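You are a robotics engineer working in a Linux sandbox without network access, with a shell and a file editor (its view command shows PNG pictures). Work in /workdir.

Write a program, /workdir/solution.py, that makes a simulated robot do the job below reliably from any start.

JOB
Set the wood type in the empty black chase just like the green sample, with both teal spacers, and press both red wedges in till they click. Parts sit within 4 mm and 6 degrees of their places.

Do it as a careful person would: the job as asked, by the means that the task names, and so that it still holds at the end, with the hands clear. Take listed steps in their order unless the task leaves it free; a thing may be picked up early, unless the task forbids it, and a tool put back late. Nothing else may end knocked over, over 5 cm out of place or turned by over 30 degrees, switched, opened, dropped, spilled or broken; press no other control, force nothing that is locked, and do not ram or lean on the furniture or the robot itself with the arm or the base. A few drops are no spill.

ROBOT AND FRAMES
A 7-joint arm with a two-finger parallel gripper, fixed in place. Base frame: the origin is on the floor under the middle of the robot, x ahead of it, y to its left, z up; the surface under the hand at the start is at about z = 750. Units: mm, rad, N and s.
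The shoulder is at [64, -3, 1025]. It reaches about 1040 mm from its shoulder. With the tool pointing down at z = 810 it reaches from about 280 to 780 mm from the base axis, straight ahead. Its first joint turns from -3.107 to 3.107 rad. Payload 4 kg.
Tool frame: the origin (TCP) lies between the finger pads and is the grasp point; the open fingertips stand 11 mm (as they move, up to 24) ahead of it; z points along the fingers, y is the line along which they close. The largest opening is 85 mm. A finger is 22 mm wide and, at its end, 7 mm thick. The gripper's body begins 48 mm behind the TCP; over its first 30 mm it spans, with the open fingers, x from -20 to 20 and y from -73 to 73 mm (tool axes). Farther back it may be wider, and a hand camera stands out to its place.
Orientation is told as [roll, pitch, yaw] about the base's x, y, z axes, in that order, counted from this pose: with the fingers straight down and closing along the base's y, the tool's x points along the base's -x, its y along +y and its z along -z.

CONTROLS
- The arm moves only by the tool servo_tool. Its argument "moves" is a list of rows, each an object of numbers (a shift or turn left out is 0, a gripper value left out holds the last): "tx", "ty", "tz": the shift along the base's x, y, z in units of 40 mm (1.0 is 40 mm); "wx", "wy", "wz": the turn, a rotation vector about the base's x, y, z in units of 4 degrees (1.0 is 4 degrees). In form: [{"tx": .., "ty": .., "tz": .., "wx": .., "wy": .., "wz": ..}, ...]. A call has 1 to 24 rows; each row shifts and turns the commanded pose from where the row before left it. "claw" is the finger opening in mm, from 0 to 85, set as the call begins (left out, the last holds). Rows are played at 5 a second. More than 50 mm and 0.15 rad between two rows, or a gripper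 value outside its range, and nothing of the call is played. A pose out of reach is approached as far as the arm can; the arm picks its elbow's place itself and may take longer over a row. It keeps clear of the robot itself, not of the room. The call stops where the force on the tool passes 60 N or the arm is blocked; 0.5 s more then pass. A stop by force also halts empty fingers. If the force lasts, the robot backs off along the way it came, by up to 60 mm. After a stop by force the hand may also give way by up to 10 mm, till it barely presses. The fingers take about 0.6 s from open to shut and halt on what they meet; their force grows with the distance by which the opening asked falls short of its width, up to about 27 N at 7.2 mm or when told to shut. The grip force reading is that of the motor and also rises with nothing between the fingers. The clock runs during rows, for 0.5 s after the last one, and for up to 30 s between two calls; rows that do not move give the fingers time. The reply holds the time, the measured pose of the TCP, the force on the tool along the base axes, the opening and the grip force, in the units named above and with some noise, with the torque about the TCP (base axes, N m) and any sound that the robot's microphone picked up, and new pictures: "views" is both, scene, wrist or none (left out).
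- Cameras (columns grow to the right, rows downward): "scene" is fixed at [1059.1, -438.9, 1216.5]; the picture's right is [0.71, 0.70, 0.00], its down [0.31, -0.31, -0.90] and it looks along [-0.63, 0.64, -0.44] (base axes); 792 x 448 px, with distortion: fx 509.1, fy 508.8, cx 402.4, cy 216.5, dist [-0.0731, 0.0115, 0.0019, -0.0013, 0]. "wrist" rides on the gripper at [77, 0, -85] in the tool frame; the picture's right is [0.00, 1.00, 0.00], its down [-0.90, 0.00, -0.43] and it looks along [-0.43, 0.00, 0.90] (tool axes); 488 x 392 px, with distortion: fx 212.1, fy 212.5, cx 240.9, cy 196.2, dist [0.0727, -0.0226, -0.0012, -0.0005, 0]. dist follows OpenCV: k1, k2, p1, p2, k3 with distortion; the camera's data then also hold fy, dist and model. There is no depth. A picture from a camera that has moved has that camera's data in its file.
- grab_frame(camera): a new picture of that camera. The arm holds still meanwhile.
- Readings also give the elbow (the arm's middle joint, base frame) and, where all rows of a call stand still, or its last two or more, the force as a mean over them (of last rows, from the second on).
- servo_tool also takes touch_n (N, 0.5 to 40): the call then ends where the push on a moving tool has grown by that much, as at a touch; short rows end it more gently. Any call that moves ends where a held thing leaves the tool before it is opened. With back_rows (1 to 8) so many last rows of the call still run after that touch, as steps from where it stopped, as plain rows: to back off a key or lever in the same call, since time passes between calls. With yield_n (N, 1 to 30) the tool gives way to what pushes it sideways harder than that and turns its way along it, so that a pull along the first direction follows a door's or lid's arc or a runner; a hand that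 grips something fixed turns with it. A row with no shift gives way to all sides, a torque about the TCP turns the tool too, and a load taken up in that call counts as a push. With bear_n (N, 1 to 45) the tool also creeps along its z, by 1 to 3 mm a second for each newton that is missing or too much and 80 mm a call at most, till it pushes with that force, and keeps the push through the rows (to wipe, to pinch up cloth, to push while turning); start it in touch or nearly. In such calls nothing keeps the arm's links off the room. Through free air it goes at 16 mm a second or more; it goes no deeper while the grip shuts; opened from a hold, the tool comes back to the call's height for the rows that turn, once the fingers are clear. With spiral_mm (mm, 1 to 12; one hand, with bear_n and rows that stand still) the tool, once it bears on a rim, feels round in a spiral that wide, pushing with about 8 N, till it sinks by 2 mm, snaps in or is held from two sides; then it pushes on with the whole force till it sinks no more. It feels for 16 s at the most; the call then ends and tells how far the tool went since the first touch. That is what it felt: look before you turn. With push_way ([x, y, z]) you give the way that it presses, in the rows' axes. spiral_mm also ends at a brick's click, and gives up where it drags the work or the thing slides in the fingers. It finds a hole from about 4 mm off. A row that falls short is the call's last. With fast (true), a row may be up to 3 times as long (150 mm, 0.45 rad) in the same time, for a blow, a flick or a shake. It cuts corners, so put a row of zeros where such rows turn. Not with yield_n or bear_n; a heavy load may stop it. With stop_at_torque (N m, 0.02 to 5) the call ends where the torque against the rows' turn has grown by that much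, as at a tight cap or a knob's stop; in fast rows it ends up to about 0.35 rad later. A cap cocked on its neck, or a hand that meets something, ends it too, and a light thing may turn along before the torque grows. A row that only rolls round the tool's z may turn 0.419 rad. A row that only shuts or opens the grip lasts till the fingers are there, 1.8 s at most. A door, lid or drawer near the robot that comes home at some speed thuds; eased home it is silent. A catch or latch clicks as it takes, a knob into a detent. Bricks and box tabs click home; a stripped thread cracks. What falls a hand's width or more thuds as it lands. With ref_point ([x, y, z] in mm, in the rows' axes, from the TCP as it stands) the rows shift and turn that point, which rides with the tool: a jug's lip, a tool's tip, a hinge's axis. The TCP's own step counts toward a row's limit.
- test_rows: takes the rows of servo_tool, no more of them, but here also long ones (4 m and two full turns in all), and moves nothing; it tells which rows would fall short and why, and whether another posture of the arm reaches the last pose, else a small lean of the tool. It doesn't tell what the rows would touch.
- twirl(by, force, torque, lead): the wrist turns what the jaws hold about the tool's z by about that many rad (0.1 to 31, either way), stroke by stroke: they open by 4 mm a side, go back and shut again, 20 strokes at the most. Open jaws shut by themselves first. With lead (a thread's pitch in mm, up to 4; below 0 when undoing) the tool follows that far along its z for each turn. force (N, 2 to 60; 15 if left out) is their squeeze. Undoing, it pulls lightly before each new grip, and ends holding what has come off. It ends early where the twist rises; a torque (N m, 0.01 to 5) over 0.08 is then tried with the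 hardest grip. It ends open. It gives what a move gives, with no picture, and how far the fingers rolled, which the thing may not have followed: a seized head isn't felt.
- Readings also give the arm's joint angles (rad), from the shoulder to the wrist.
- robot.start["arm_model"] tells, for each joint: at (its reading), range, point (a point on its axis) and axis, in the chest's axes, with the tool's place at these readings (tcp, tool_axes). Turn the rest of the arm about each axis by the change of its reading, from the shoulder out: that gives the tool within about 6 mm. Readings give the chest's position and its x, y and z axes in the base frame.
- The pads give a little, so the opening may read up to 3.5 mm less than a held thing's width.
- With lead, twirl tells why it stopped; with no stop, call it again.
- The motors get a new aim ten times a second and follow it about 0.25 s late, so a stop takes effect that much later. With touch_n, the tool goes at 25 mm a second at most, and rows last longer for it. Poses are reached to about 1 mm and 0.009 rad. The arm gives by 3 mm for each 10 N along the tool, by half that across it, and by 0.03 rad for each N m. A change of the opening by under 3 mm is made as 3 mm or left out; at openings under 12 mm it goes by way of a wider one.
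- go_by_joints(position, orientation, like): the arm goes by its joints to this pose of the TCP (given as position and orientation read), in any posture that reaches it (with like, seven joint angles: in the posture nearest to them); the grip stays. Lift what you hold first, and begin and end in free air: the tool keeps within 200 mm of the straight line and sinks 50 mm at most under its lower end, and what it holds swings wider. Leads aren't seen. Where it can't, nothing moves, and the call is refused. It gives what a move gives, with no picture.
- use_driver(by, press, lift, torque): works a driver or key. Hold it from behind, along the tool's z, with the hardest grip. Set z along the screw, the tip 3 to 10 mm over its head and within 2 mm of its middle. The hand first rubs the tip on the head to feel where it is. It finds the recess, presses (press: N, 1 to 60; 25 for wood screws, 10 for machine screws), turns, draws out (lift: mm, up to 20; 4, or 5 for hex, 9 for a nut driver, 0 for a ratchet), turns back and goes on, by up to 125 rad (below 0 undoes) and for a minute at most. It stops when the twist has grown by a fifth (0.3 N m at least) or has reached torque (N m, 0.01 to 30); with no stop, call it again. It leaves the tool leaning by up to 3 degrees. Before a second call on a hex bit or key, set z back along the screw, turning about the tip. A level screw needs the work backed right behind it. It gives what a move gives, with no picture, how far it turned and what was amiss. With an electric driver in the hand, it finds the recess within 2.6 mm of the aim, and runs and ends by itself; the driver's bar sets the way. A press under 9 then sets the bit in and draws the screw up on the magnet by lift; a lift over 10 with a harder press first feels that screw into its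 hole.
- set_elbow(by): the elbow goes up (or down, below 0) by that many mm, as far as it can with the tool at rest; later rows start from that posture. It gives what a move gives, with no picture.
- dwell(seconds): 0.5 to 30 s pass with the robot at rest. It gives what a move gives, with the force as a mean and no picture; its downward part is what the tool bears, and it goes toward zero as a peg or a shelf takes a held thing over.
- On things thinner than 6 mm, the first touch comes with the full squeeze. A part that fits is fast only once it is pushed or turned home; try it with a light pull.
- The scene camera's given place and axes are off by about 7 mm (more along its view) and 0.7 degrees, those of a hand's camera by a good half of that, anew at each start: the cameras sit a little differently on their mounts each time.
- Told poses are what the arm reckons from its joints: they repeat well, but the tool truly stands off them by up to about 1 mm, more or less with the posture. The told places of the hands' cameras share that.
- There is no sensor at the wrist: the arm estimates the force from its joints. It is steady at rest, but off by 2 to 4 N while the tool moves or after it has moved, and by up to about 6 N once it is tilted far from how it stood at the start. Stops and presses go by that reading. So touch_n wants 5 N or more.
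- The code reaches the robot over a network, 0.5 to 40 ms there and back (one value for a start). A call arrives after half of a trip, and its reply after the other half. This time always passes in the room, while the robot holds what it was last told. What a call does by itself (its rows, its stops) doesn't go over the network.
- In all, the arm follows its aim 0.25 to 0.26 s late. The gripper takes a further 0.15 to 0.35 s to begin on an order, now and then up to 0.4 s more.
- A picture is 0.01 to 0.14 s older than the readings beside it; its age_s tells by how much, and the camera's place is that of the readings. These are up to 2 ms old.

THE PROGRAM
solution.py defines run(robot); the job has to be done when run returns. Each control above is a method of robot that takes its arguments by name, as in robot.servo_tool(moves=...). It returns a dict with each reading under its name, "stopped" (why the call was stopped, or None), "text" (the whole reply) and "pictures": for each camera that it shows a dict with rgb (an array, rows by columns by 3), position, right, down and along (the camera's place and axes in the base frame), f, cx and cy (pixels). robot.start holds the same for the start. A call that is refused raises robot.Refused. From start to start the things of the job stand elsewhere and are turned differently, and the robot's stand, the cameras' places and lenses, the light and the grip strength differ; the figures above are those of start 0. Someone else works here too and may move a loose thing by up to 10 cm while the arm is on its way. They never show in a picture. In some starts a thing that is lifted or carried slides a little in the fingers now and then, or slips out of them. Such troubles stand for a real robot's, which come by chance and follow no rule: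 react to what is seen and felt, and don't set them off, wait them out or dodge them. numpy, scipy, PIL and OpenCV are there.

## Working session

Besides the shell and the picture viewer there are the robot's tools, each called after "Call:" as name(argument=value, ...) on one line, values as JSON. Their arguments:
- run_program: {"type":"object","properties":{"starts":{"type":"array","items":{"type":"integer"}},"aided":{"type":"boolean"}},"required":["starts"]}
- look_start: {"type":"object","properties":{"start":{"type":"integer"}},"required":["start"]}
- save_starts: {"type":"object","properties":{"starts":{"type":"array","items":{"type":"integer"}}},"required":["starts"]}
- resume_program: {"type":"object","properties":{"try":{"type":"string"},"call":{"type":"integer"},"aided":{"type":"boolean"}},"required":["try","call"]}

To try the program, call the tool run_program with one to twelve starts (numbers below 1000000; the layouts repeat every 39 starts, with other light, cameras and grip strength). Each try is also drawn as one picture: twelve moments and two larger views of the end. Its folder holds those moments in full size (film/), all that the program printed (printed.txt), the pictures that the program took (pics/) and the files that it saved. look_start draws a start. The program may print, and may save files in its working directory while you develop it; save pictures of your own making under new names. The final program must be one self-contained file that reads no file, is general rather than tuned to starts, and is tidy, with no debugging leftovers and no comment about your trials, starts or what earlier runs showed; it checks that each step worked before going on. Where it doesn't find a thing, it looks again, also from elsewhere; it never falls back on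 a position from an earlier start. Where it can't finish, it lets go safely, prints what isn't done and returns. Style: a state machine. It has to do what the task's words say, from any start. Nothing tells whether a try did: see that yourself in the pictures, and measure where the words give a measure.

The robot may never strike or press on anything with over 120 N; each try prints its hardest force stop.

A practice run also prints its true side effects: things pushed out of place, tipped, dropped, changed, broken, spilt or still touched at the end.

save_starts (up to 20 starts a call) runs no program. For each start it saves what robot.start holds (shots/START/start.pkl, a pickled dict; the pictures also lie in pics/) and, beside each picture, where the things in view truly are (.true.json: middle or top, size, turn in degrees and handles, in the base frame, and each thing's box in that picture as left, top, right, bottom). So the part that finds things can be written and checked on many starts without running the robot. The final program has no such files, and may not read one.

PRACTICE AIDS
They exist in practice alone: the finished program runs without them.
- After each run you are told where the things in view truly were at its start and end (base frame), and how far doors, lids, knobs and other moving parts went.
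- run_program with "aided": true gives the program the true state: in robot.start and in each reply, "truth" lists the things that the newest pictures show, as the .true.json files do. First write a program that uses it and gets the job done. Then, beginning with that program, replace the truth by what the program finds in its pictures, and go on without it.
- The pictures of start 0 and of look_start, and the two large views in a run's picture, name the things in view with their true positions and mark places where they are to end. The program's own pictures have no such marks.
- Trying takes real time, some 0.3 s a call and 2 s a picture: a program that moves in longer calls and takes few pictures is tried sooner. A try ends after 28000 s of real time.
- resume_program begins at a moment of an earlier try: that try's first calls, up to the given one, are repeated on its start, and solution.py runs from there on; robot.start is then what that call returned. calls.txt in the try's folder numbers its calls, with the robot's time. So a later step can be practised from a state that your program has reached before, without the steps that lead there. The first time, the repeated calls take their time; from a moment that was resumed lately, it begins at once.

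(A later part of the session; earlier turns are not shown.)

Call:
run_program(starts=[102,103,104,105,106,107,108,109,110,111,112,113])

```text
start 102: the program ran to its end; ended at 728 s after 360 calls; force stops 0; side effects: none; picture: runs/022_start102/film.png
truly, at the start (base frame, mm): black chase middle [654.0, 235.0, 758.0], turned -47.0 degrees; letter d block middle [416.0, 501.0, 762.0], turned 28.0 degrees; letter g block middle [352.0, 400.0, 762.0], turned 121.0 degrees; letter s block middle [478.0, 199.0, 762.0], turned -178.0 degrees; letter a block middle [344.0, 295.0, 762.0], turned -115.0 degrees; letter n block middle [308.0, 552.0, 762.0], turned -84.0 degrees; letter e block middle [447.0, 339.0, 762.0], turned -9.0 degrees; letter r block middle [491.0, 383.0, 762.0], turned -152.0 degrees; spacing block middle [835.0, 115.0, 760.0], turned -94.0 degrees; spacing stick middle [555.0, 61.0, 760.0], turned -56.0 degrees; red wedge middle [618.0, 113.0, 756.0], turned -28.0 degrees; red wedge middle [701.0, 18.0, 756.0], turned 163.0 degrees
truly, at the end (base frame, mm): black chase middle [654.0, 235.0, 758.0], turned -47.0 degrees; letter d block middle [653.0, 257.0, 767.0], turned -47.0 degrees; letter g block middle [712.0, 194.0, 767.0], turned -47.0 degrees; letter s block middle [601.0, 313.0, 767.0], turned -47.0 degrees; letter a block middle [691.0, 216.0, 767.0], turned -47.0 degrees; letter n block middle [619.0, 293.0, 767.0], turned 133.0 degrees; letter e block middle [637.0, 274.0, 767.0], turned -47.0 degrees; letter r block middle [672.0, 237.0, 767.0], turned -47.0 degrees; spacing block middle [729.0, 176.0, 765.0], turned -47.0 degrees; spacing stick middle [644.0, 225.0, 765.0], turned 133.0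 degrees; red wedge middle [596.0, 256.0, 767.0], turned -47.0 degrees; red wedge middle [671.0, 176.0, 767.0], turned -47.0 degrees; red flat brush middle [795.0, 286.0, 758.0], turned -41.0 degrees; wooden paste brush middle [629.0, 431.0, 758.0], turned -43.0 degrees; cream cover board middle [859.0, 346.0, 754.0], turned -42.0 degrees; green paint dish middle [954.0, 248.0, 762.0], turned -45.0 degrees
Done.

start 103: the program ran to its end; ended at 714 s after 350 calls; force stops 0; side effects: none; picture: runs/022_start103/film.png
truly, at the start (base frame, mm): black chase middle [472.0, 256.0, 758.0], turned 140.0 degrees; letter d block middle [228.0, 428.0, 762.0], turned 38.0 degrees; letter g block middle [365.0, 480.0, 763.0], turned 119.0 degrees; letter s block middle [265.0, 255.0, 762.0], turned 96.0 degrees; letter a block middle [388.0, 172.0, 762.0], turned -3.0 degrees; letter n block middle [119.0, 441.0, 762.0], turned 13.0 degrees; letter e block middle [322.0, 431.0, 762.0], turned -125.0 degrees; letter r block middle [314.0, 202.0, 762.0], turned -160.0 degrees; spacing block middle [772.0, 67.0, 760.0], turned 24.0 degrees; spacing stick middle [615.0, -84.0, 760.0], turned -67.0 degrees; red wedge middle [596.0, 118.0, 756.0], turned -156.0 degrees; red wedge middle [627.0, 40.0, 756.0], turned -97.0 degrees; bone folder middle [395.0, 538.0, 756.0], turned -37.0 degrees; wooden paste brush middle [523.0, 396.0, 758.0], turned -43.0 degrees; paste dish middle [523.0, 509.0, 762.0], turned -45.0 degrees; rubber stamp middle [219.0, 636.0, 789.0], turned -45.0 degrees
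truly, at the end (base frame, mm): black chase middle [472.0, 256.0, 758.0], turned 140.0 degrees; letter d block middle [475.0, 235.0, 767.0], turned 140.0 degrees; letter g block middle [409.0, 290.0, 767.0], turned 140.0 degrees; letter s block middle [534.0, 185.0, 767.0], turned 140.0 degrees; letter a block middle [432.0, 270.0, 767.0], turned 140.0 degrees; letter n block middle [514.0, 203.0, 767.0], turned -40.0 degrees; letter e block middle [494.0, 219.0, 767.0], turned 140.0 degrees; letter r block middle [455.0, 252.0, 767.0], turned 140.0 degrees; spacing block middle [391.0, 305.0, 765.0], turned -40.0 degrees; spacing stick middle [481.0, 267.0, 765.0], turned -40.0 degrees; red wedge middle [447.0, 313.0, 767.0], turned 140.0 degrees; red wedge middle [532.0, 242.0, 767.0], turned -40.0 degrees; wooden paste brush middle [523.0, 396.0, 758.0], turned -43.0 degrees; grey cover board middle [633.0, 421.0, 754.0], turned -42.0 degrees; paste dish middle [523.0, 509.0, 762.0], turned -45.0 degrees; red flat brush middle [689.0, 251.0, 758.0], turned -41.0 degrees
Done.

start 104: the program ran to its end; ended at 835 s after 392 calls; force stops 0; side effects: none; picture: runs/022_start104/film.png
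truly, at the start (base frame, mm): black chase middle [458.0, 214.0, 758.0], turned 130.0 degrees; letter d block middle [287.0, 488.0, 762.0], turned -77.0 degrees; letter g block middle [114.0, 447.0, 762.0], turned -79.0 degrees; letter s block middle [296.0, 215.0, 762.0], turned -135.0 degrees; letter a block middle [213.0, 564.0, 762.0], turned -57.0 degrees; letter n block middle [220.0, 349.0, 762.0], turned -52.0 degrees; letter e block middle [230.0, 445.0, 762.0], turned 34.0 degrees; letter r block middle [410.0, 390.0, 762.0], turned -60.0 degrees; spacing block middle [365.0, 149.0, 760.0], turned 150.0 degrees; spacing stick middle [622.0, 43.0, 760.0], turned -134.0 degrees; red wedge middle [576.0, 73.0, 756.0], turned -112.0 degrees; red wedge middle [411.0, 109.0, 756.0], turned -25.0 degrees; bone folder middle [360.0, 573.0, 756.0], turned -37.0 degrees; blue glued book block middle [30.0, 610.0, 786.0], turned 48.0 degrees; rubber stamp middle [184.0, 672.0, 789.0], turned -45.0 degrees; rust glued book block middle [28.0, 608.0, 762.0], turned 45.0 degrees
truly, at the end (base frame, mm): black chase middle [458.0, 214.0, 758.0], turned 130.0 degrees; letter d block middle [458.0, 192.0, 767.0], turned 130.0 degrees; letter g block middle [402.0, 259.0, 767.0], turned 130.0 degrees; letter s block middle [507.0, 133.0, 767.0], turned 130.0 degrees; letter a block middle [422.0, 236.0, 767.0], turned 130.0 degrees; letter n block middle [490.0, 154.0, 767.0], turned -50.0 degrees; letter e block middle [474.0, 174.0, 767.0], turned 130.0 degrees; letter r block middle [441.0, 213.0, 767.0], turned 130.0 degrees; spacing block middle [386.0, 278.0, 765.0], turned -50.0 degrees; spacing stick middle [469.0, 223.0, 765.0], turned -50.0 degrees; red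 wedge middle [515.0, 190.0, 767.0], turned -50.0 degrees; red wedge middle [445.0, 274.0, 767.0], turned -51.0 degrees; wooden paste brush middle [487.0, 431.0, 758.0], turned -43.0 degrees; red flat brush middle [653.0, 286.0, 758.0], turned -41.0 degrees; grey cover board middle [597.0, 456.0, 754.0], turned -42.0 degrees; paste dish middle [488.0, 545.0, 762.0], turned -45.0 degrees
truly, parts that move: wide green page turns from 156 (shut) to 15 (open) degrees: 15 at the start, 15 to 15 on the way, 15 at the end
Done.

start 105: the program ran to its end; ended at 784 s after 382 calls; force stops 0; side effects: none; picture: runs/022_start105/film.png
truly, at the start (base frame, mm): black chase middle [619.0, 98.0, 758.0], turned -44.0 degrees; letter d block middle [392.0, 150.0, 762.0], turned 10.0 degrees; letter g block middle [484.0, 357.0, 763.0], turned -166.0 degrees; letter s block middle [326.0, 451.0, 762.0], turned 80.0 degrees; letter a block middle [454.0, 235.0, 762.0], turned -63.0 degrees; letter n block middle [296.0, 306.0, 762.0], turned 173.0 degrees; letter e block middle [252.0, 413.0, 762.0], turned 175.0 degrees; letter r block middle [232.0, 256.0, 762.0], turned 111.0 degrees; spacing block middle [525.0, 4.0, 760.0], turned -100.0 degrees; spacing stick middle [701.0, -161.0, 760.0], turned -23.0 degrees; red wedge middle [589.0, -54.0, 756.0], turned -67.0 degrees; red wedge middle [781.0, 73.0, 756.0], turned 125.0 degrees; blue glued book block middle [136.0, 504.0, 786.0], turned 48.0 degrees; rubber stamp middle [290.0, 566.0, 789.0], turned -45.0 degrees; rust glued book block middle [134.0, 502.0, 762.0], turned 45.0 degrees; bone folder middle [466.0, 467.0, 756.0], turned -37.0 degrees
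truly, at the end (base frame, mm): black chase middle [619.0, 98.0, 758.0], turned -44.0 degrees; letter d block middle [617.0, 120.0, 767.0], turned -44.0 degrees; letter g block middle [679.0, 60.0, 767.0], turned -44.0 degrees; letter s block middle [561.0, 173.0, 767.0], turned -44.0 degrees; letter a block middle [657.0, 81.0, 767.0], turned -44.0 degrees; letter n block middle [581.0, 154.0, 767.0], turned -44.0 degrees; letter e block middle [599.0, 136.0, 767.0], turned -44.0 degrees; letter r block middle [636.0, 101.0, 767.0], turned -44.0 degrees; spacing block middle [697.0, 43.0, 765.0], turned -44.0 degrees; spacing stick middle [609.0, 88.0, 765.0], turned -44.0 degrees; red wedge middle [639.0, 40.0, 767.0], turned -44.0 degrees; red wedge middle [560.0, 116.0, 767.0], turned 136.0 degrees; wooden paste brush middle [594.0, 325.0, 758.0], turned -43.0 degrees; red flat brush middle [760.0, 180.0, 758.0], turned -41.0 degrees; grey cover board middle [704.0, 350.0, 754.0], turned -42.0 degrees; cream cover board middle [824.0, 240.0, 754.0], turned -42.0 degrees
truly, parts that move: right table drawer slides from 0 (shut) to 320 (open) mm: 0 at the start, 0 to 0 on the way, 0 at the end; left table drawer slides from 0 (shut) to 320 (open) mm: 0 at the start, 0 to 0 on the way, 0 at the end
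carry: the arm did not get there (stopped in row 5: the held thing left the tool; the commanded pose is now the measured one)
Done.

start 106: the program ran to its end; ended at 829 s after 398 calls; force stops 0; side effects: none; picture: runs/022_start106/film.png
truly, at the start (base frame, mm): black chase middle [377.0, 476.0, 758.0], turned -46.0 degrees; letter d block middle [110.0, 755.0, 762.0], turned -60.0 degrees; letter g block middle [129.0, 588.0, 762.0], turned -133.0 degrees; letter s block middle [443.0, 536.0, 762.0], turned 30.0 degrees; letter a block middle [221.0, 593.0, 762.0], turned -44.0 degrees; letter n block middle [174.0, 525.0, 762.0], turned 142.0 degrees; letter e block middle [239.0, 455.0, 762.0], turned 42.0 degrees; letter r block middle [400.0, 296.0, 762.0], turned 39.0 degrees; spacing block middle [530.0, 481.0, 760.0], turned -125.0 degrees; spacing stick middle [621.0, 365.0, 760.0], turned -47.0 degrees; red wedge middle [546.0, 222.0, 756.0], turned 127.0 degrees; red wedge middle [511.0, 159.0, 756.0], turned -44.0 degrees; red flat brush middle [583.0, 498.0, 758.0], turned -41.0 degrees; wooden paste brush middle [417.0, 643.0, 758.0], turned -43.0 degrees; grey cover board middle [527.0, 668.0, 754.0], turned -42.0 degrees; cream cover board middle [647.0, 558.0, 754.0], turned -42.0 degrees
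truly, at the end (base frame, mm): black chase middle [377.0, 476.0, 758.0], turned -46.0 degrees; letter d block middle [376.0, 498.0, 767.0], turned -46.0 degrees; letter g block middle [435.0, 435.0, 767.0], turned -46.0 degrees; letter s block middle [323.0, 554.0, 767.0], turned -46.0 degrees; letter a block middle [414.0, 457.0, 767.0], turned -46.0 degrees; letter n block middle [341.0, 534.0, 767.0], turned -46.0 degrees; letter e block middle [359.0, 515.0, 767.0], turned -46.0 degrees; letter r block middle [394.0, 478.0, 767.0], turned -46.0 degrees; spacing block middle [452.0, 418.0, 765.0], turned -46.0 degrees; spacing stick middle [367.0, 466.0, 765.0], turned -46.0 degrees; red wedge middle [319.0, 497.0, 767.0], turned -47.0 degrees; red wedge middle [394.0, 417.0, 767.0], turned -47.0 degrees; wooden paste brush middle [417.0, 643.0, 758.0], turned -43.0 degrees; red flat brush middle [583.0, 498.0, 758.0], turned -41.0 degrees; grey cover board middle [527.0, 668.0, 754.0], turned -42.0 degrees; cream cover board middle [647.0, 558.0, 754.0], turned -42.0 degrees
truly, parts that move: punch lever turns from 0 (shut) to 13 (open) degrees: -0 at the start, -0 to -0 on the way, -0 at the end
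grip: the jaws did not get the D
Done.

start 107: the program ran to its end; ended at 468 s after 233 calls; force stops 0; side effects: none; picture: runs/022_start107/film.png
truly, at the start (base frame, mm): black chase middle [558.0, 195.0, 758.0], turned -45.0 degrees; letter d block middle [228.0, 401.0, 762.0], turned 30.0 degrees; letter g block middle [191.0, 461.0, 762.0], turned 121.0 degrees; letter s block middle [216.0, 271.0, 762.0], turned 36.0 degrees; letter a block middle [463.0, 128.0, 762.0], turned 28.0 degrees; letter n block middle [329.0, 422.0, 762.0], turned 59.0 degrees; letter e block middle [354.0, 283.0, 762.0], turned -160.0 degrees; letter r block middle [319.0, 231.0, 762.0], turned 39.0 degrees; spacing block middle [558.0, 43.0, 760.0], turned 80.0 degrees; spacing stick middle [699.0, -139.0, 760.0], turned -30.0 degrees; red wedge middle [651.0, 5.0, 756.0], turned -153.0 degrees; red wedge middle [562.0, -36.0, 756.0], turned 63.0 degrees
truly, at the end (base frame, mm): black chase middle [558.0, 195.0, 758.0], turned -45.0 degrees; letter d block middle [228.0, 401.0, 762.0], turned 30.0 degrees; letter g block middle [191.0, 461.0, 762.0], turned 121.0 degrees; letter s block middle [216.0, 271.0, 762.0], turned 36.0 degrees; letter a block middle [463.0, 128.0, 762.0], turned 28.0 degrees; letter n block middle [329.0, 422.0, 762.0], turned 59.0 degrees; letter e block middle [354.0, 283.0, 762.0], turned -160.0 degrees; letter r block middle [319.0, 231.0, 762.0], turned 39.0 degrees; spacing block middle [558.0, 43.0, 760.0], turned 80.0 degrees; spacing stick middle [699.0, -139.0, 760.0], turned -30.0 degrees; red wedge middle [651.0, 5.0, 756.0], turned -153.0 degrees; red wedge middle [562.0, -36.0, 756.0], turned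 63.0 degrees; green sample chase middle [868.0, -143.0, 776.0], turned -45.0 degrees; right table drawer middle [868.0, -121.0, 658.0], slid to 0.0 (shut 0.0, open 320.0); beige card tag middle [1018.0, -99.0, 750.0], turned -45.0 degrees; pink card tag middle [948.0, 57.0, 753.0], turned -39.0 degrees
truly, parts that move: right table drawer slides from 0 (shut) to 320 (open) mm: 0 at the start, 0 to 0 on the way, 0 at the end; left table drawer slides from 0 (shut) to 320 (open) mm: 0 at the start, 0 to 0 on the way, 0 at the end; rust orange flap turns from 0 (shut) to 180 (open) degrees: 0 at the start, 0 to 0 on the way, 0 at the end; wide green page turns from 156 (shut) to 15 (open) degrees: 15 at the start, 15 to 15 on the way, 15 at the end; magenta doily page turns from 155 (shut) to 13 (open) degrees: 13.3 at the start, 13.3 to 13.3 on the way, 13.3 at the end; title page turns from 154 (shut) to 12 (open) degrees: 11.5 at the start, 11.5 to 11.5 on the way, 11.5 at the end; journal front cover turns from 90 (shut) to 0 (open) degrees: 88.7 at the start, 88.7 to 88.7 on the way, 88.7 at the end; cream journal page turns from 89 (shut) to 5 (open) degrees: 88.9 at the start, 88.9 to 88.9 on the way, 88.9 at the end
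Not done: set the S, set the N, set the E, set the D, set the R, set the A, set the G, set the block, set the stick, set the wedge, set the wedge, press a wedge home, press a wedge home.

start 108: the program ran to its end; ended at 682 s after 341 calls; force stops 0; side effects: none; picture: runs/022_start108/film.png
truly, at the start (base frame, mm): black chase middle [562.0, 271.0, 758.0], turned -43.0 degrees; letter d block middle [331.0, 573.0, 762.0], turned -5.0 degrees; letter g block middle [588.0, 367.0, 762.0], turned -131.0 degrees; letter s block middle [319.0, 325.0, 762.0], turned -106.0 degrees; letter a block middle [271.0, 414.0, 762.0], turned 22.0 degrees; letter n block middle [465.0, 457.0, 762.0], turned -133.0 degrees; letter e block middle [402.0, 374.0, 762.0], turned 133.0 degrees; letter r block middle [500.0, 156.0, 762.0], turned 122.0 degrees; spacing block middle [578.0, 80.0, 760.0], turned -16.0 degrees; spacing stick middle [699.0, -24.0, 760.0], turned 159.0 degrees; red wedge middle [794.0, 91.0, 756.0], turned 90.0 degrees; red wedge middle [714.0, 120.0, 756.0], turned -177.0 degrees
truly, at the end (base frame, mm): black chase middle [562.0, 271.0, 758.0], turned -43.0 degrees; letter d block middle [559.0, 292.0, 767.0], turned -43.0 degrees; letter g block middle [622.0, 233.0, 767.0], turned -43.0 degrees; letter s block middle [503.0, 344.0, 767.0], turned -43.0 degrees; letter a block middle [600.0, 254.0, 767.0], turned -43.0 degrees; letter n block middle [523.0, 326.0, 767.0], turned 137.0 degrees; letter e block middle [542.0, 309.0, 767.0], turned -43.0 degrees; letter r block middle [579.0, 274.0, 767.0], turned -43.0 degrees; spacing block middle [640.0, 217.0, 765.0], turned 137.0 degrees; spacing stick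 middle [552.0, 260.0, 765.0], turned -43.0 degrees; red wedge middle [583.0, 213.0, 767.0], turned -43.0 degrees; red wedge middle [502.0, 288.0, 767.0], turned 137.0 degrees; red flat brush middle [759.0, 322.0, 758.0], turned -41.0 degrees; wooden paste brush middle [593.0, 467.0, 758.0], turned -43.0 degrees; cream cover board middle [824.0, 381.0, 754.0], turned -42.0 degrees; grey cover board middle [703.0, 492.0, 754.0], turned -42.0 degrees
Done.

start 109: the program ran to its end; ended at 775 s after 373 calls; force stops 0; side effects: none; picture: runs/022_start109/film.png
truly, at the start (base frame, mm): black chase middle [643.0, 138.0, 758.0], turned -48.0 degrees; letter d block middle [388.0, 457.0, 762.0], turned 149.0 degrees; letter g block middle [364.0, 192.0, 762.0], turned 75.0 degrees; letter s block middle [713.0, 206.0, 762.0], turned 3.0 degrees; letter a block middle [494.0, 340.0, 762.0], turned -161.0 degrees; letter n block middle [420.0, 248.0, 762.0], turned -6.0 degrees; letter e block middle [455.0, 137.0, 762.0], turned 26.0 degrees; letter r block middle [478.0, 441.0, 764.0], turned 7.0 degrees; spacing block middle [638.0, -48.0, 760.0], turned -161.0 degrees; spacing stick middle [797.0, -157.0, 760.0], turned 130.0 degrees; red wedge middle [543.0, 49.0, 756.0], turned 45.0 degrees; red wedge middle [795.0, 138.0, 756.0], turned 104.0 degrees; blue glued book block middle [172.0, 540.0, 786.0], turned 48.0 degrees; rust glued book block middle [169.0, 537.0, 762.0], turned 45.0 degrees; rubber stamp middle [325.0, 601.0, 789.0], turned -45.0 degrees; bone folder middle [501.0, 503.0, 756.0], turned -37.0 degrees
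truly, at the end (base frame, mm): black chase middle [643.0, 138.0, 758.0], turned -48.0 degrees; letter d block middle [642.0, 159.0, 767.0], turned -48.0 degrees; letter g block middle [700.0, 95.0, 767.0], turned -48.0 degrees; letter s block middle [591.0, 216.0, 767.0], turned -48.0 degrees; letter a block middle [680.0, 118.0, 767.0], turned -48.0 degrees; letter n block middle [609.0, 196.0, 767.0], turned 132.0 degrees; letter e block middle [626.0, 177.0, 767.0], turned -48.0 degrees; letter r block middle [660.0, 139.0, 767.0], turned -48.0 degrees; spacing block middle [716.0, 78.0, 765.0], turned -48.0 degrees; spacing stick middle [633.0, 128.0, 765.0], turned -48.0 degrees; red wedge middle [585.0, 160.0, 767.0], turned 132.0 degrees; red wedge middle [659.0, 78.0, 767.0], turned -48.0 degrees; red flat brush middle [795.0, 216.0, 758.0], turned -41.0 degrees; wooden paste brush middle [629.0, 361.0, 758.0], turned -43.0 degrees; cream cover board middle [859.0, 275.0, 754.0], turned -42.0 degrees; grey cover board middle [739.0, 386.0, 754.0], turned -42.0 degrees
truly, parts that move: right table drawer slides from 0 (shut) to 320 (open) mm: 0 at the start, 0 to 0 on the way, 0 at the end; left table drawer slides from 0 (shut) to 320 (open) mm: 0 at the start, 0 to 0 on the way, 0 at the end
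Done.

start 110: the program ran to its end; ended at 469 s after 233 calls; force stops 0; side effects: none; picture: runs/022_start110/film.png
truly, at the start (base frame, mm): black chase middle [553.0, 171.0, 758.0], turned -45.0 degrees; letter d block middle [395.0, 286.0, 762.0], turned 90.0 degrees; letter g block middle [469.0, 116.0, 762.0], turned -5.0 degrees; letter s block middle [546.0, 303.0, 762.0], turned 136.0 degrees; letter a block middle [344.0, 499.0, 763.0], turned -89.0 degrees; letter n block middle [348.0, 346.0, 762.0], turned 131.0 degrees; letter e block middle [277.0, 305.0, 762.0], turned -169.0 degrees; letter r block middle [342.0, 169.0, 762.0], turned 92.0 degrees; spacing block middle [733.0, 32.0, 760.0], turned 136.0 degrees; spacing stick middle [593.0, -66.0, 760.0], turned 122.0 degrees; red wedge middle [666.0, 43.0, 756.0], turned 73.0 degrees; red wedge middle [630.0, 210.0, 756.0], turned -59.0 degrees; green sample chase middle [868.0, -143.0, 776.0], turned -45.0 degrees
truly, at the end (base frame, mm): black chase middle [553.0, 171.0, 758.0], turned -45.0 degrees; letter d block middle [395.0, 286.0, 762.0], turned 90.0 degrees; letter g block middle [469.0, 116.0, 762.0], turned -5.0 degrees; letter s block middle [546.0, 303.0, 762.0], turned 136.0 degrees; letter a block middle [344.0, 499.0, 763.0], turned -89.0 degrees; letter n block middle [348.0, 346.0, 762.0], turned 131.0 degrees; letter e block middle [277.0, 305.0, 762.0], turned -169.0 degrees; letter r block middle [342.0, 169.0, 762.0], turned 92.0 degrees; spacing block middle [733.0, 32.0, 760.0], turned 136.0 degrees; spacing stick middle [593.0, -66.0, 760.0], turned 122.0 degrees; red wedge middle [666.0, 43.0, 756.0], turned 73.0 degrees; red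 wedge middle [630.0, 210.0, 756.0], turned -59.0 degrees; green sample chase middle [868.0, -143.0, 776.0], turned -45.0 degrees; beige card tag middle [1018.0, -99.0, 750.0], turned -45.0 degrees; pink card tag middle [963.0, 61.0, 753.0], turned -38.0 degrees; green paint dish middle [898.0, 180.0, 762.0], turned -44.0 degrees
truly, parts that move: right table drawer slides from 0 (shut) to 320 (open) mm: 0 at the start, 0 to 0 on the way, 0 at the end; wide green page turns from 156 (shut) to 15 (open) degrees: 15 at the start, 15 to 15 on the way, 15 at the end; magenta doily page turns from 155 (shut) to 13 (open) degrees: 13.3 at the start, 13.3 to 13.3 on the way, 13.3 at the end; journal front cover turns from 90 (shut) to 0 (open) degrees: 88.7 at the start, 88.7 to 88.7 on the way, 88.7 at the end; cream journal page turns from 89 (shut) to 5 (open) degrees: 88.9 at the start, 88.9 to 88.9 on the way, 88.9 at the end; lilac journal page turns from 89 (shut) to 7 (open) degrees: 89.2 at the start, 89.2 to 89.2 on the way, 89.2 at the end
Not done: set the S, set the N, set the E, set the D, set the R, set the A, set the G, set the block, set the stick, set the wedge, set the wedge, press a wedge home, press a wedge home.

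start 111: the program ran to its end; ended at 754 s after 367 calls; force stops 0; side effects: none; picture: runs/022_start111/film.png
truly, at the start (base frame, mm): black chase middle [608.0, 264.0, 758.0], turned -47.0 degrees; letter d block middle [408.0, 361.0, 762.0], turned 148.0 degrees; letter g block middle [445.0, 427.0, 762.0], turned 156.0 degrees; letter s block middle [509.0, 166.0, 762.0], turned -145.0 degrees; letter a block middle [407.0, 583.0, 764.0], turned 148.0 degrees; letter n block middle [587.0, 117.0, 762.0], turned 171.0 degrees; letter e block middle [486.0, 386.0, 762.0], turned -81.0 degrees; letter r block middle [306.0, 462.0, 762.0], turned -86.0 degrees; spacing block middle [775.0, 36.0, 760.0], turned 64.0 degrees; spacing stick middle [685.0, -1.0, 760.0], turned -40.0 degrees; red wedge middle [738.0, 124.0, 756.0], turned 48.0 degrees; red wedge middle [813.0, 100.0, 756.0], turned 88.0 degrees; blue glued book block middle [172.0, 610.0, 786.0], turned 48.0 degrees; rust glued book block middle [170.0, 608.0, 762.0], turned 45.0 degrees; rubber stamp middle [325.0, 672.0, 789.0], turned -45.0 degrees; bone folder middle [501.0, 573.0, 756.0], turned -37.0 degrees
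truly, at the end (base frame, mm): black chase middle [608.0, 264.0, 758.0], turned -47.0 degrees; letter d block middle [607.0, 286.0, 767.0], turned -47.0 degrees; letter g block middle [666.0, 222.0, 767.0], turned -47.0 degrees; letter s block middle [555.0, 342.0, 767.0], turned -47.0 degrees; letter a block middle [645.0, 245.0, 767.0], turned -47.0 degrees; letter n block middle [573.0, 322.0, 767.0], turned -47.0 degrees; letter e block middle [590.0, 303.0, 767.0], turned -47.0 degrees; letter r block middle [625.0, 266.0, 767.0], turned -47.0 degrees; spacing block middle [682.0, 205.0, 765.0], turned -47.0 degrees; spacing stick middle [597.0, 255.0, 765.0], turned -47.0 degrees; red wedge middle [625.0, 205.0, 767.0], turned -47.0 degrees; red wedge middle [550.0, 286.0, 767.0], turned -47.0 degrees; red flat brush middle [795.0, 286.0, 758.0], turned -41.0 degrees; wooden paste brush middle [629.0, 431.0, 758.0], turned -43.0 degrees; cream cover board middle [859.0, 346.0, 754.0], turned -42.0 degrees; grey cover board middle [739.0, 456.0, 754.0], turned -42.0 degrees
Done.

start 112: the program ran to its end; ended at 987 s after 497 calls; force stops 0; side effects: none; picture: runs/022_start112/film.png
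truly, at the start (base frame, mm): black chase middle [614.0, 311.0, 758.0], turned 25.0 degrees; letter d block middle [490.0, 570.0, 762.0], turned 109.0 degrees; letter g block middle [439.0, 490.0, 762.0], turned 91.0 degrees; letter s block middle [282.0, 544.0, 762.0], turned -55.0 degrees; letter a block middle [584.0, 482.0, 762.0], turned -151.0 degrees; letter n block middle [280.0, 636.0, 762.0], turned -100.0 degrees; letter e block middle [383.0, 541.0, 762.0], turned -32.0 degrees; letter r block middle [449.0, 396.0, 762.0], turned -70.0 degrees; spacing block middle [696.0, 186.0, 760.0], turned 163.0 degrees; spacing stick middle [794.0, 10.0, 760.0], turned 142.0 degrees; red wedge middle [644.0, 126.0, 756.0], turned 142.0 degrees; red wedge middle [774.0, 288.0, 756.0], turned 168.0 degrees
truly, at the end (base frame, mm): black chase middle [613.0, 312.0, 758.0], turned 25.0 degrees; letter d block middle [593.0, 318.0, 767.0], turned 25.0 degrees; letter g block middle [672.0, 354.0, 767.0], turned 25.0 degrees; letter s block middle [524.0, 285.0, 767.0], turned 25.0 degrees; letter a block middle [644.0, 341.0, 767.0], turned 25.0 degrees; letter n block middle [548.0, 296.0, 767.0], turned -155.0 degrees; letter e block middle [571.0, 307.0, 767.0], turned 25.0 degrees; letter r block middle [618.0, 329.0, 767.0], turned 25.0 degrees; spacing block middle [694.0, 365.0, 765.0], turned -155.0 degrees; spacing stick middle [620.0, 299.0, 765.0], turned 25.0 degrees; red wedge middle [644.0, 126.0, 756.0], turned 142.0 degrees; red wedge middle [576.0, 263.0, 768.0], turned 25.0 degrees; wooden paste brush middle [664.0, 537.0, 758.0], turned -43.0 degrees; red flat brush middle [830.0, 392.0, 758.0], turned -41.0 degrees; grey cover board middle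 [774.0, 562.0, 754.0], turned -42.0 degrees; bone folder middle [537.0, 679.0, 756.0], turned -37.0 degrees
truly, parts that move: right table drawer slides from 0 (shut) to 320 (open) mm: 0 at the start, 0 to 0 on the way, 0 at the end; left table drawer slides from 0 (shut) to 320 (open) mm: 0 at the start, 0 to 0 on the way, 0 at the end; punch lever turns from 0 (shut) to 13 (open) degrees: -0 at the start, -0 to -0 on the way, -0 at the end
Not done: set the wedge, set the wedge, press a wedge home, press a wedge home.

start 113: the program ran to its end; ended at 752 s after 366 calls; force stops 0; side effects: none; picture: runs/022_start113/film.png
truly, at the start (base frame, mm): black chase middle [598.0, 358.0, 758.0], turned -51.0 degrees; letter d block middle [299.0, 550.0, 762.0], turned 100.0 degrees; letter g block middle [377.0, 459.0, 762.0], turned 168.0 degrees; letter s block middle [215.0, 529.0, 762.0], turned 76.0 degrees; letter a block middle [444.0, 436.0, 762.0], turned 146.0 degrees; letter n block middle [426.0, 353.0, 762.0], turned -66.0 degrees; letter e block middle [481.0, 539.0, 762.0], turned 0.0 degrees; letter r block middle [300.0, 645.0, 762.0], turned 2.0 degrees; spacing block middle [605.0, 162.0, 760.0], turned 59.0 degrees; spacing stick middle [719.0, 44.0, 760.0], turned -65.0 degrees; red wedge middle [500.0, 268.0, 756.0], turned 156.0 degrees; red wedge middle [783.0, 212.0, 756.0], turned 78.0 degrees
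truly, at the end (base frame, mm): black chase middle [598.0, 358.0, 758.0], turned -51.0 degrees; letter d block middle [599.0, 379.0, 767.0], turned -51.0 degrees; letter g block middle [653.0, 312.0, 767.0], turned -51.0 degrees; letter s block middle [551.0, 439.0, 767.0], turned -51.0 degrees; letter a block middle [634.0, 336.0, 767.0], turned -51.0 degrees; letter n block middle [568.0, 418.0, 767.0], turned 129.0 degrees; letter e block middle [584.0, 398.0, 767.0], turned -51.0 degrees; letter r block middle [616.0, 358.0, 767.0], turned -51.0 degrees; spacing block middle [667.0, 293.0, 765.0], turned 129.0 degrees; spacing stick middle [587.0, 349.0, 765.0], turned -51.0 degrees; red wedge middle [611.0, 297.0, 767.0], turned -51.0 degrees; red wedge middle [542.0, 383.0, 767.0], turned -51.0 degrees; red flat brush middle [759.0, 392.0, 758.0], turned -41.0 degrees; wooden paste brush middle [593.0, 537.0, 758.0], turned -43.0 degrees; cream cover board middle [824.0, 452.0, 754.0], turned -42.0 degrees; grey cover board middle [703.0, 562.0, 754.0], turned -42.0 degrees
truly, parts that move: right table drawer slides from 0 (shut) to 320 (open) mm: 0 at the start, 0 to 0 on the way, 0 at the end; left table drawer slides from 0 (shut) to 320 (open) mm: 0 at the start, 0 to 0 on the way, 0 at the end
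carry: the arm did not get there (stopped in row 4: the held thing left the tool; the commanded pose is now the measured one)
Done.
```

```bash
cd /workdir && head -60 runs/022_start107/debug.txt | cut -c1-200; echo ......; head -50 runs/022_start110/debug.txt | cut -c1-200
```

```text
== wake None
joints [0.2 0.2 0.5 1.6 -0.1 1.3 -2.8] [452.2 -85.1 1052.8] -2.93
joints [-0.3 0.2 -0.2 1.6 0.0 1.3 -0.0] [451.9 -85.3 1053.0] 0.00
== survey None
snap 1 cpu 0.45
snap 2 cpu 0.46
snap 3 cpu 0.47
snap 4 cpu 0.48
snap 5 cpu 0.50
snap 6 cpu 0.51
snap 7 cpu 0.53
snap 8 cpu 0.54
snap 9 cpu 0.55
snap 10 cpu 0.56
== calibrate None
spot chase 0.72 [561.1 192.3 751.6] None
snap 11 cpu 1.71
snap 12 cpu 1.73
snap 13 cpu 1.75
snap 14 cpu 1.76
snap 15 cpu 1.78
snap 16 cpu 1.79
mount [-2.7 0.2 -5.2 -0.3 0.0 -0.1] [558.2 194.0 750.0 -0.0 -0.0 -45.2]
== take_stock None
spot sample 0.64 [872.4 -141.1 780.1] None
spot stick 0.91 [697.6 -142.6 760.3] None
spot wedge 0.83 [561.9 -37.9 755.6] None
spot block 0.79 [558.5 40.6 759.4] None
spot D 0.74 [227.8 401.5 760.8] None
spot R 0.73 [319.3 229.9 761.3] None
spot N 0.71 [329.7 421.6 761.5] None
spot G 0.71 [191.5 460.5 760.4] None
spot wedge 0.64 [651.7 2.9 756.2] None
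spot S 0.60 [215.5 270.8 761.5] None
spot A 0.53 [463.0 126.7 761.6] None
== survey None
snap 17 cpu 19.62
snap 18 cpu 19.64
snap 19 cpu 19.66
snap 20 cpu 19.68
snap 21 cpu 19.69
snap 22 cpu 19.71
snap 23 cpu 19.73
snap 24 cpu 19.75
snap 25 cpu 19.76
snap 26 cpu 19.77
snap 27 cpu 19.79
snap 28 cpu 19.80
snap 29 cpu 19.82
snap 30 cpu 19.83
snap 31 cpu 19.85
snap 32 cpu 19.86
snap 33 cpu 19.88
snap 34 cpu 19.89
snap 35 cpu 19.90
snap 36 cpu 19.92
== take_stock None
spot stick 0.92 [697.8 -141.8 761.3] 1.52
spot block 0.83 [558.4 40.6 759.6] 0.45
spot A 0.80 [463.0 126.1 761.3] 0.66
......
== wake None
joints [0.0 0.5 0.7 1.4 -0.3 1.3 -2.4] [508.9 -191.3 1005.4] -2.74
joints [-0.4 0.5 0.1 1.4 -0.0 1.3 0.0] [508.7 -191.6 1005.4] -0.00
== survey None
snap 1 cpu 0.51
snap 2 cpu 0.53
snap 3 cpu 0.54
snap 4 cpu 0.55
snap 5 cpu 0.57
snap 6 cpu 0.58
snap 7 cpu 0.59
snap 8 cpu 0.61
snap 9 cpu 0.62
snap 10 cpu 0.64
== calibrate None
spot chase 0.75 [555.7 176.3 758.8] None
snap 11 cpu 2.82
snap 12 cpu 2.84
snap 13 cpu 2.85
snap 14 cpu 2.87
snap 15 cpu 2.89
snap 16 cpu 2.90
mount [1.1 4.0 0.3 0.0 0.4 0.0] [552.0 172.3 750.0 -0.0 -0.0 -45.0]
== take_stock None
spot sample 0.64 [871.3 -137.9 779.8] None
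spot stick 0.93 [592.2 -64.3 761.3] None
spot block 0.81 [731.5 32.3 760.2] None
spot wedge 0.80 [629.6 212.0 755.5] None
spot A 0.78 [343.1 500.9 761.6] None
spot wedge 0.77 [665.8 43.4 756.2] None
spot S 0.73 [543.9 303.8 759.9] None
spot R 0.73 [340.7 170.1 761.0] None
spot N 0.71 [346.9 347.4 761.8] None
spot D 0.66 [394.3 287.6 760.4] None
spot E 0.56 [276.4 306.4 761.0] None
== survey None
snap 17 cpu 26.76
snap 18 cpu 26.77
snap 19 cpu 26.78
snap 20 cpu 26.80
snap 21 cpu 26.81
snap 22 cpu 26.82
snap 23 cpu 26.84
snap 24 cpu 26.85
snap 25 cpu 26.86
snap 26 cpu 26.87
snap 27 cpu 26.89
snap 28 cpu 26.90
snap 29 cpu 26.91
snap 30 cpu 26.92
```

```bash
cd /workdir && cat src/h_eyes.py
```

```text
# ---------------------------------------------------------------- looking

# How far a pose may be off: three shifts and three turns.
ON_TABLE = [4, 4, 1.5, 0.03, 0.03, 0.1]
NEARBY = [7, 7, 3, 0.1, 0.1, 0.15]
SLIGHT = [2, 2, 2, 0.04, 0.04, 0.04]
IN_CHASE = [3, 3, 0.5, 0.02, 0.01, 0.07]
FLAT = [3, 3, 0.15, 0.001, 0.001, 0.05]
IN_JAWS = [1, 1, 0.7, 0.01, 0.02, 0.01]

# Azimuth in degrees and distance from the shoulder of the camera's stops, for two rounds.
SURVEYS = ([(azimuth, 700) for azimuth in range(-10, 81, 18)]
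           + [(azimuth, 480) for azimuth in range(86, 0, -28)],
           [(azimuth, 590) for azimuth in range(-30, 111, 20)]
           + [(azimuth, 430) for azimuth in range(100, -13, -28)]
           + [(azimuth, 780) for azimuth in range(-18, 91, 18)])


class Eyes:
    """Takes pictures with the hand camera and keeps the things' poses up to date."""

    def __init__(self, arm, planner, chase):
        self.arm, self.planner, self.chase = arm, planner, chase
        self.things = planner.things
        self.mount = np.eye(4)

    def snap(self):
        view = View(self.arm.picture(), self.arm.gap + 5 * self.arm.holding, self.mount)
        dbg_snap(self, view)  #DBG
        return view

    def visit(self, tool):
        self.arm.travel(tool, self.planner.transit(), claw=85.0)
        self.arm.lift_elbow()
        return self.snap()

    def survey(self, stops):
        views = []
        for azimuth, radius in stops:
            way = turn([0, 0, np.radians(azimuth)])[:, 0]
            eye = np.r_[(self.arm.shoulder + radius * way)[:2], TABLE + 285]
            tool = self.arm.compose(eye, 0.4 * np.cross(way, UP), 0) @ frame(-CAMERA[:3, 3])
            views.append(self.visit(self.arm.raised(tool, self.planner.transit())))
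        return views

    def look(self, point, height=190, aside=(0, 0), roll=None):
        """A picture of a point, with the camera that high above the table and so far aside.

        Where the arm cannot hold the camera there, it looks from higher and nearer the robot.
        """
        now = self.arm.decompose(self.arm.pose)[2]
        rolls = span(2.1, 0.7) if roll is None else [roll]
        inward = unit((self.arm.shoulder - point)[:2])
        for back in range(0, 251, 25):
            eye = np.r_[point[:2] + aside + back * inward, TABLE + height + back]
            options = []
            for outward, across, roll in product(span(0.6, 0.2), span(0.4, 0.2), rolls):
                lean = turn([0, 0, self.arm.azimuth(eye)]) @ [across, -outward, 0]
                tool = self.arm.compose(eye, lean, roll) @ frame(-CAMERA[:3, 3])
                x, y, z = carry(inv(tool @ CAMERA), point)
                off = np.hypot(x, y + 0.25 * z) / max(z, 1)
                if off < 0.45:
                    options.append((4 * off ** 2 + 0.5 * norm(lean) + 0.15 * abs(roll - now), tool))
            for _, tool in sorted(options, key=lambda option: option[0]):
                if self.arm.strain(tool) < 0.7 and self.planner.headroom(tool, [85], None, 5) > 20:
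                    if back: dbg('look back', back)  #DBG
                    return self.visit(tool)
        raise Trouble("there is no place to look from")

    def circle(self, thing):
        """Pictures of a thing's place from above and from three sides."""
        point, height = thing.middle, 165 + 1.2 * thing.shape.radius
        ways = self.arm.azimuth(point) + np.radians([-60, 180, 60])
        return [self.look(point, height + 25)] + [
            self.look(point, height, 0.52 * height * turn(way * UP)[:2, 0]) for way in ways]

    def blockers(self, thing, pose):
        middle = carry(pose, thing.shape.middle)
        return [other.body for other in self.planner.others(thing)
                if norm(other.middle - middle) < 25 + other.shape.radius + thing.shape.radius]

    def spot(self, views, wanted, least=0.42, ups=None):
        """Search the pictures for things on the table, and return those that are found."""
        kinds = {(thing.kind, tuple(up)) for thing in wanted for up in ups or [thing.up]}
        seen = [(worth, kind, pose) for view in views for kind, up in sorted(kinds)
                for worth, pose in sightings(view, SHAPES[kind], np.array(up), ON_TABLE)]
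        found = []
        for worth, kind, pose in sorted(seen, key=lambda sighting: -sighting[0]):
            middle = carry(pose, SHAPES[kind].middle)
            there = [thing for thing in self.things
                     if thing.pose is not None and thing.covers(middle, 6)]
            rivals = [thing for thing in there or wanted
                      if thing.kind == kind and thing in wanted and thing not in found]
            if rivals and worth > least:
                thing = min(rivals, key=lambda rival: 0 if rival.pose is None
                            else norm(rival.middle - middle))
                dbg('spot', kind, worth, middle, None if thing.pose is None else norm(middle - thing.middle))  #DBG
                self.put(thing, levelled(thing.shape, pose, TABLE))
                found.append(thing)
        return found

    def put(self, thing, pose):
        """Note a thing's pose; what is set in the chase goes with the chase."""
        if thing.spacer and up_axis(pose)[2] < 0:
            pose = about_middle(thing.shape, pose, np.eye(3)[0])
        thing.pose, thing.up = pose, up_axis(pose)
        if thing.kind != "sample":
            self.planner.extend(thing)
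        for other in self.things:
            if thing is self.chase and other.seat is not None:
                other.pose = pose @ other.seat

    def measure(self, thing, pose, views, doubt, proud=0.0):
        """A fit near the pose expected, flat on the floor unless the pictures speak against it."""
        shape, blockers = thing.shape, self.blockers(thing, pose)
        floor = TABLE + BED * self.over_chase(carry(pose, shape.middle), 0) + proud
        free = search(shape, pose, views, doubt, blockers)
        flat = fit(shape, levelled(shape, free.pose, floor), views, FLAT, blockers,
                   reaches=(4, 3, 2, 1.5, 1.2))
        found = flat if flat.support > free.support - (0.07 if blockers else 0.2) else free
        worst = min(support(view, shape, found.pose, blockers) for view in views)
        colour = max(likeness(view, shape, found.pose, blockers) for view in views)
        dbg('measure', thing.kind, len(views), 'flat' if found is flat else 'FREE', 'sup', flat.support, free.support, found.count, 'worst', worst, 'col', colour, 'd', dbg_diff(pose, found.pose))  #DBG
        return found if found.support > 0.58 and worst > 0.45 and colour > 0.55 else None

    def over_chase(self, point, margin):
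        return self.chase.covers(np.r_[point[:2], TABLE + BED], margin)

    def confirm(self, thing, views, doubt=NEARBY, pose=None):
        """Whether the pictures show the thing about where it was, or near the pose given."""
        found = self.measure(thing, thing.pose if pose is None else pose, views, doubt)
        if found:
            self.put(thing, found.pose)
        return bool(found)

    def settle_ends(self, part, views):
        """Decide between the part's pose and the turned one that looks much like it."""
        turned = about_middle(part.shape, part.pose, np.eye(3)[0 if part.kind == "wedge" else 2])
        fits = [self.measure(part, pose, views, SLIGHT) for pose in (part.pose, turned)]
        dbg('ends', part.kind, [f and (round(float(f.support), 3), f.count) for f in fits])  #DBG
        if any(fits):
            self.put(part, max(filter(None, fits), key=lambda found: found.support).pose)

    def chase_in(self, views, pose=None, least=0.55):
        """Whether the pictures show the chase about where it was, or near the pose given."""
        start = levelled(self.chase.shape, self.chase.pose if pose is None else pose, TABLE)
        blockers = [(thing.shape, thing.pose if thing.seat is None else start @ thing.seat)
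                    for thing in self.planner.others(self.chase)]
        for far, turned, tries in ((2, 0.01, 300), (9, 0.07, 4000)):
            found = search(self.chase.shape, start, views, [far, far, 0.7, 0.003, 0.003, turned],
                           blockers, tries=tries)
            dbg('chase', found.support, found.count, dbg_diff(self.chase.pose, found.pose))  #DBG
            if found.support > least and found.count > 40:
                self.put(self.chase, found.pose)
                return True
        return False

    def across_chase(self, point, way):
        """A slanting picture of a point of the chase, from its near side or that far round."""
        aside = 100 * self.chase.pose[:3, 1]
        aside *= -1 if aside @ (self.chase.middle - self.arm.shoulder) > 0 else 1
        return self.look(point, 195, (turn(way * UP) @ aside)[:2])

    def find_chase(self):
        """Find the chase where it was, or else near there; returns a picture from its side."""
        chase, rails = self.chase, copy.copy(self.chase.shape)
        rails.swatches = rails.swatches[:1]         # type may hide the bed
        view = self.across_chase(chase.middle, 0)
        if self.chase_in([view], least=0.76):
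            return view
        view = self.look(chase.middle, 310)
        worth, pose = max((seen for seen in sightings(view, rails, UP, ON_TABLE)
                           if norm(seen[1][:3, 3] - chase.middle) < 170),
                          key=lambda seen: seen[0], default=(0, None))
        dbg('refind', worth, worth and dbg_diff(chase.pose, pose))  #DBG
        if worth > 0.3:
            self.chase_in([view], pose @ spin(z=np.pi * (pose[:3, 0] @ chase.pose[:3, 0] < 0)))
        view = self.across_chase(chase.middle, 0.3)
        if not self.chase_in([view]):
            raise Trouble("the chase is not to be seen")
        return view

    def in_hand(self, part, view):
        """The held part's pose: about as it was gripped, unless the picture shows it has slid."""
        axes = frame(part.middle, view.tool[:3, :3])
        lever = max(1, part.shape.radius / 35)
        doubt = np.array(IN_JAWS) / [1, 1, 1, 1, lever, 1]
        rivals = []
        for sink, along, across, pitch in product((0, 3, 6, 10), (0, -2.5, 2.5), (-1, 1.5),
                                                  (0, -0.12, 0.12)):
            slide = twist([along, across, 0, 0, pitch / lever, 0])
            slide = shift(z=-sink) @ axes @ slide @ inv(axes)
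            found = fit(part.shape, slide @ part.pose, [view], doubt, reaches=(3.5, 2, 1.5, 1.2),
                        axes=axes)
            slide = untwist(inv(axes) @ found.pose @ inv(part.pose) @ axes)
            cost = 0.015 * norm(slide[:3]) + 0.8 * lever * abs(slide[4])
            worth = found.support + silhouette(view, part.shape, found.pose) / 2
            rivals.append((worth - cost, found))
        found = max(rivals, key=lambda rival: rival[0])[1]
        dbg('in_hand', part.kind, found.support, silhouette(view, part.shape, found.pose), found.count, untwist(inv(axes) @ found.pose @ inv(part.pose) @ axes) * [1, 1, 1, 57.3, 57.3, 57.3])  #DBG
        return found.pose if found.support > 0.5 else None

    def hunt(self, part, views):
        """Search round its last place for a part that may lie on any face, tilted or on others."""
        shape, centre = part.shape, np.r_[part.middle[:2], TABLE + 20]
        known = [thing for thing in self.planner.others(part)
                 if norm(thing.middle - centre) < 150 + thing.shape.radius]
        fresh = [view.without([thing.body for thing in known]) for view in views]
        rough, fine = [], []
        for poses in guesses(fresh[0], shape, part.faces, centre, 100 + round(shape.radius)):
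            scores = agreement(fresh, shape, poses)
            pose = poses[scores.argmax()]
            if not any(thing.covers(carry(pose, shape.middle), 0) for thing in known
                       if thing is not self.chase):
                rough.append((scores.max() * (0.5 + likeness(views[0], shape, pose)), pose))
        levers = np.sqrt(shape.size @ shape.size - shape.size ** 2) / 2
        doubt = np.r_[4, 4, 4, np.minimum(0.2, 12 / levers)]
        for _, pose in sorted(rough, key=lambda guess: -guess[0])[:12]:
            blockers = self.blockers(part, pose)
            found = search(shape, pose, fresh, doubt, blockers, pose @ frame(shape.middle), 2000)
            looks = np.median([likeness(view, shape, found.pose, blockers)
                               * silhouette(view, shape, found.pose, blockers) for view in views])
            worth = agreement(fresh, shape, found.pose[None], blockers)[0] * found.support * looks
            dbg(' hunt', _, 'worth', worth, 'sup', found.support, 'looks', looks, carry(found.pose, shape.middle), up_axis(found.pose), np.degrees(tilt(found.pose)), np.degrees(heading(found.pose)))  #DBG
            fine.append((worth, found.pose))
        worth, pose = max(fine, key=lambda guess: guess[0], default=(0, None))
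        return worth > 0.15 and self.confirm(part, views, SLIGHT, pose)

    def read_row(self, sample, views):
        """The kinds of type in the sample from left to right, or None if they cannot be read."""
        places = {}
        for kind in [*GLYPHS, "block"]:
            shape = SHAPES[kind]
            poses = sample.pose @ twist(grid(span(END - 8, 0.7), BACK - DEPTH / 2 + span(2, 1),
                                             [BED], [0], [0], [0]))
            top = np.flatnonzero(shape.points[:, 2] == shape.points[:, 2].max())[::2]
            scores = sum(edge_score(view, shape, poses, top) for view in views)
            ranked = [poses[index] for index in np.argsort(-scores)[:400:4]]
            pose = next((pose for pose in ranked
                         if max(likeness(view, shape, pose) for view in views) > 0.8), None)
            if pose is None:
                return None
            places[kind] = (inv(sample.pose) @ pose)[0, 3]
        row = sorted(places, key=places.get)
        dbg('row', {k: round(v, 1) for k, v in places.items()})  #DBG
        gaps = [places[b] - places[a] - (SHAPES[a].size[0] + SHAPES[b].size[0]) / 2
                for a, b in zip(row, row[1:])]
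        return row if np.abs(gaps).max() < 5 else None

    def bare(self, views, spots):
        """Those of the spots round which the pictures show nothing but the table."""
        votes = np.zeros(len(spots))
        ring = grid(span(24, 4), span(24, 4), [0])
        points = np.insert(spots, 2, TABLE, axis=1)[:, None] + ring
        for view in views:
            pixels = view.project(points)
            seen = view.look_up(view.clear, pixels).all(1)
            plain = paint(view.look_up(view.image, pixels), "table").mean(1) > 0.97
            votes += seen * np.where(plain, 1, -0.5)
        return spots[votes > 0]
```

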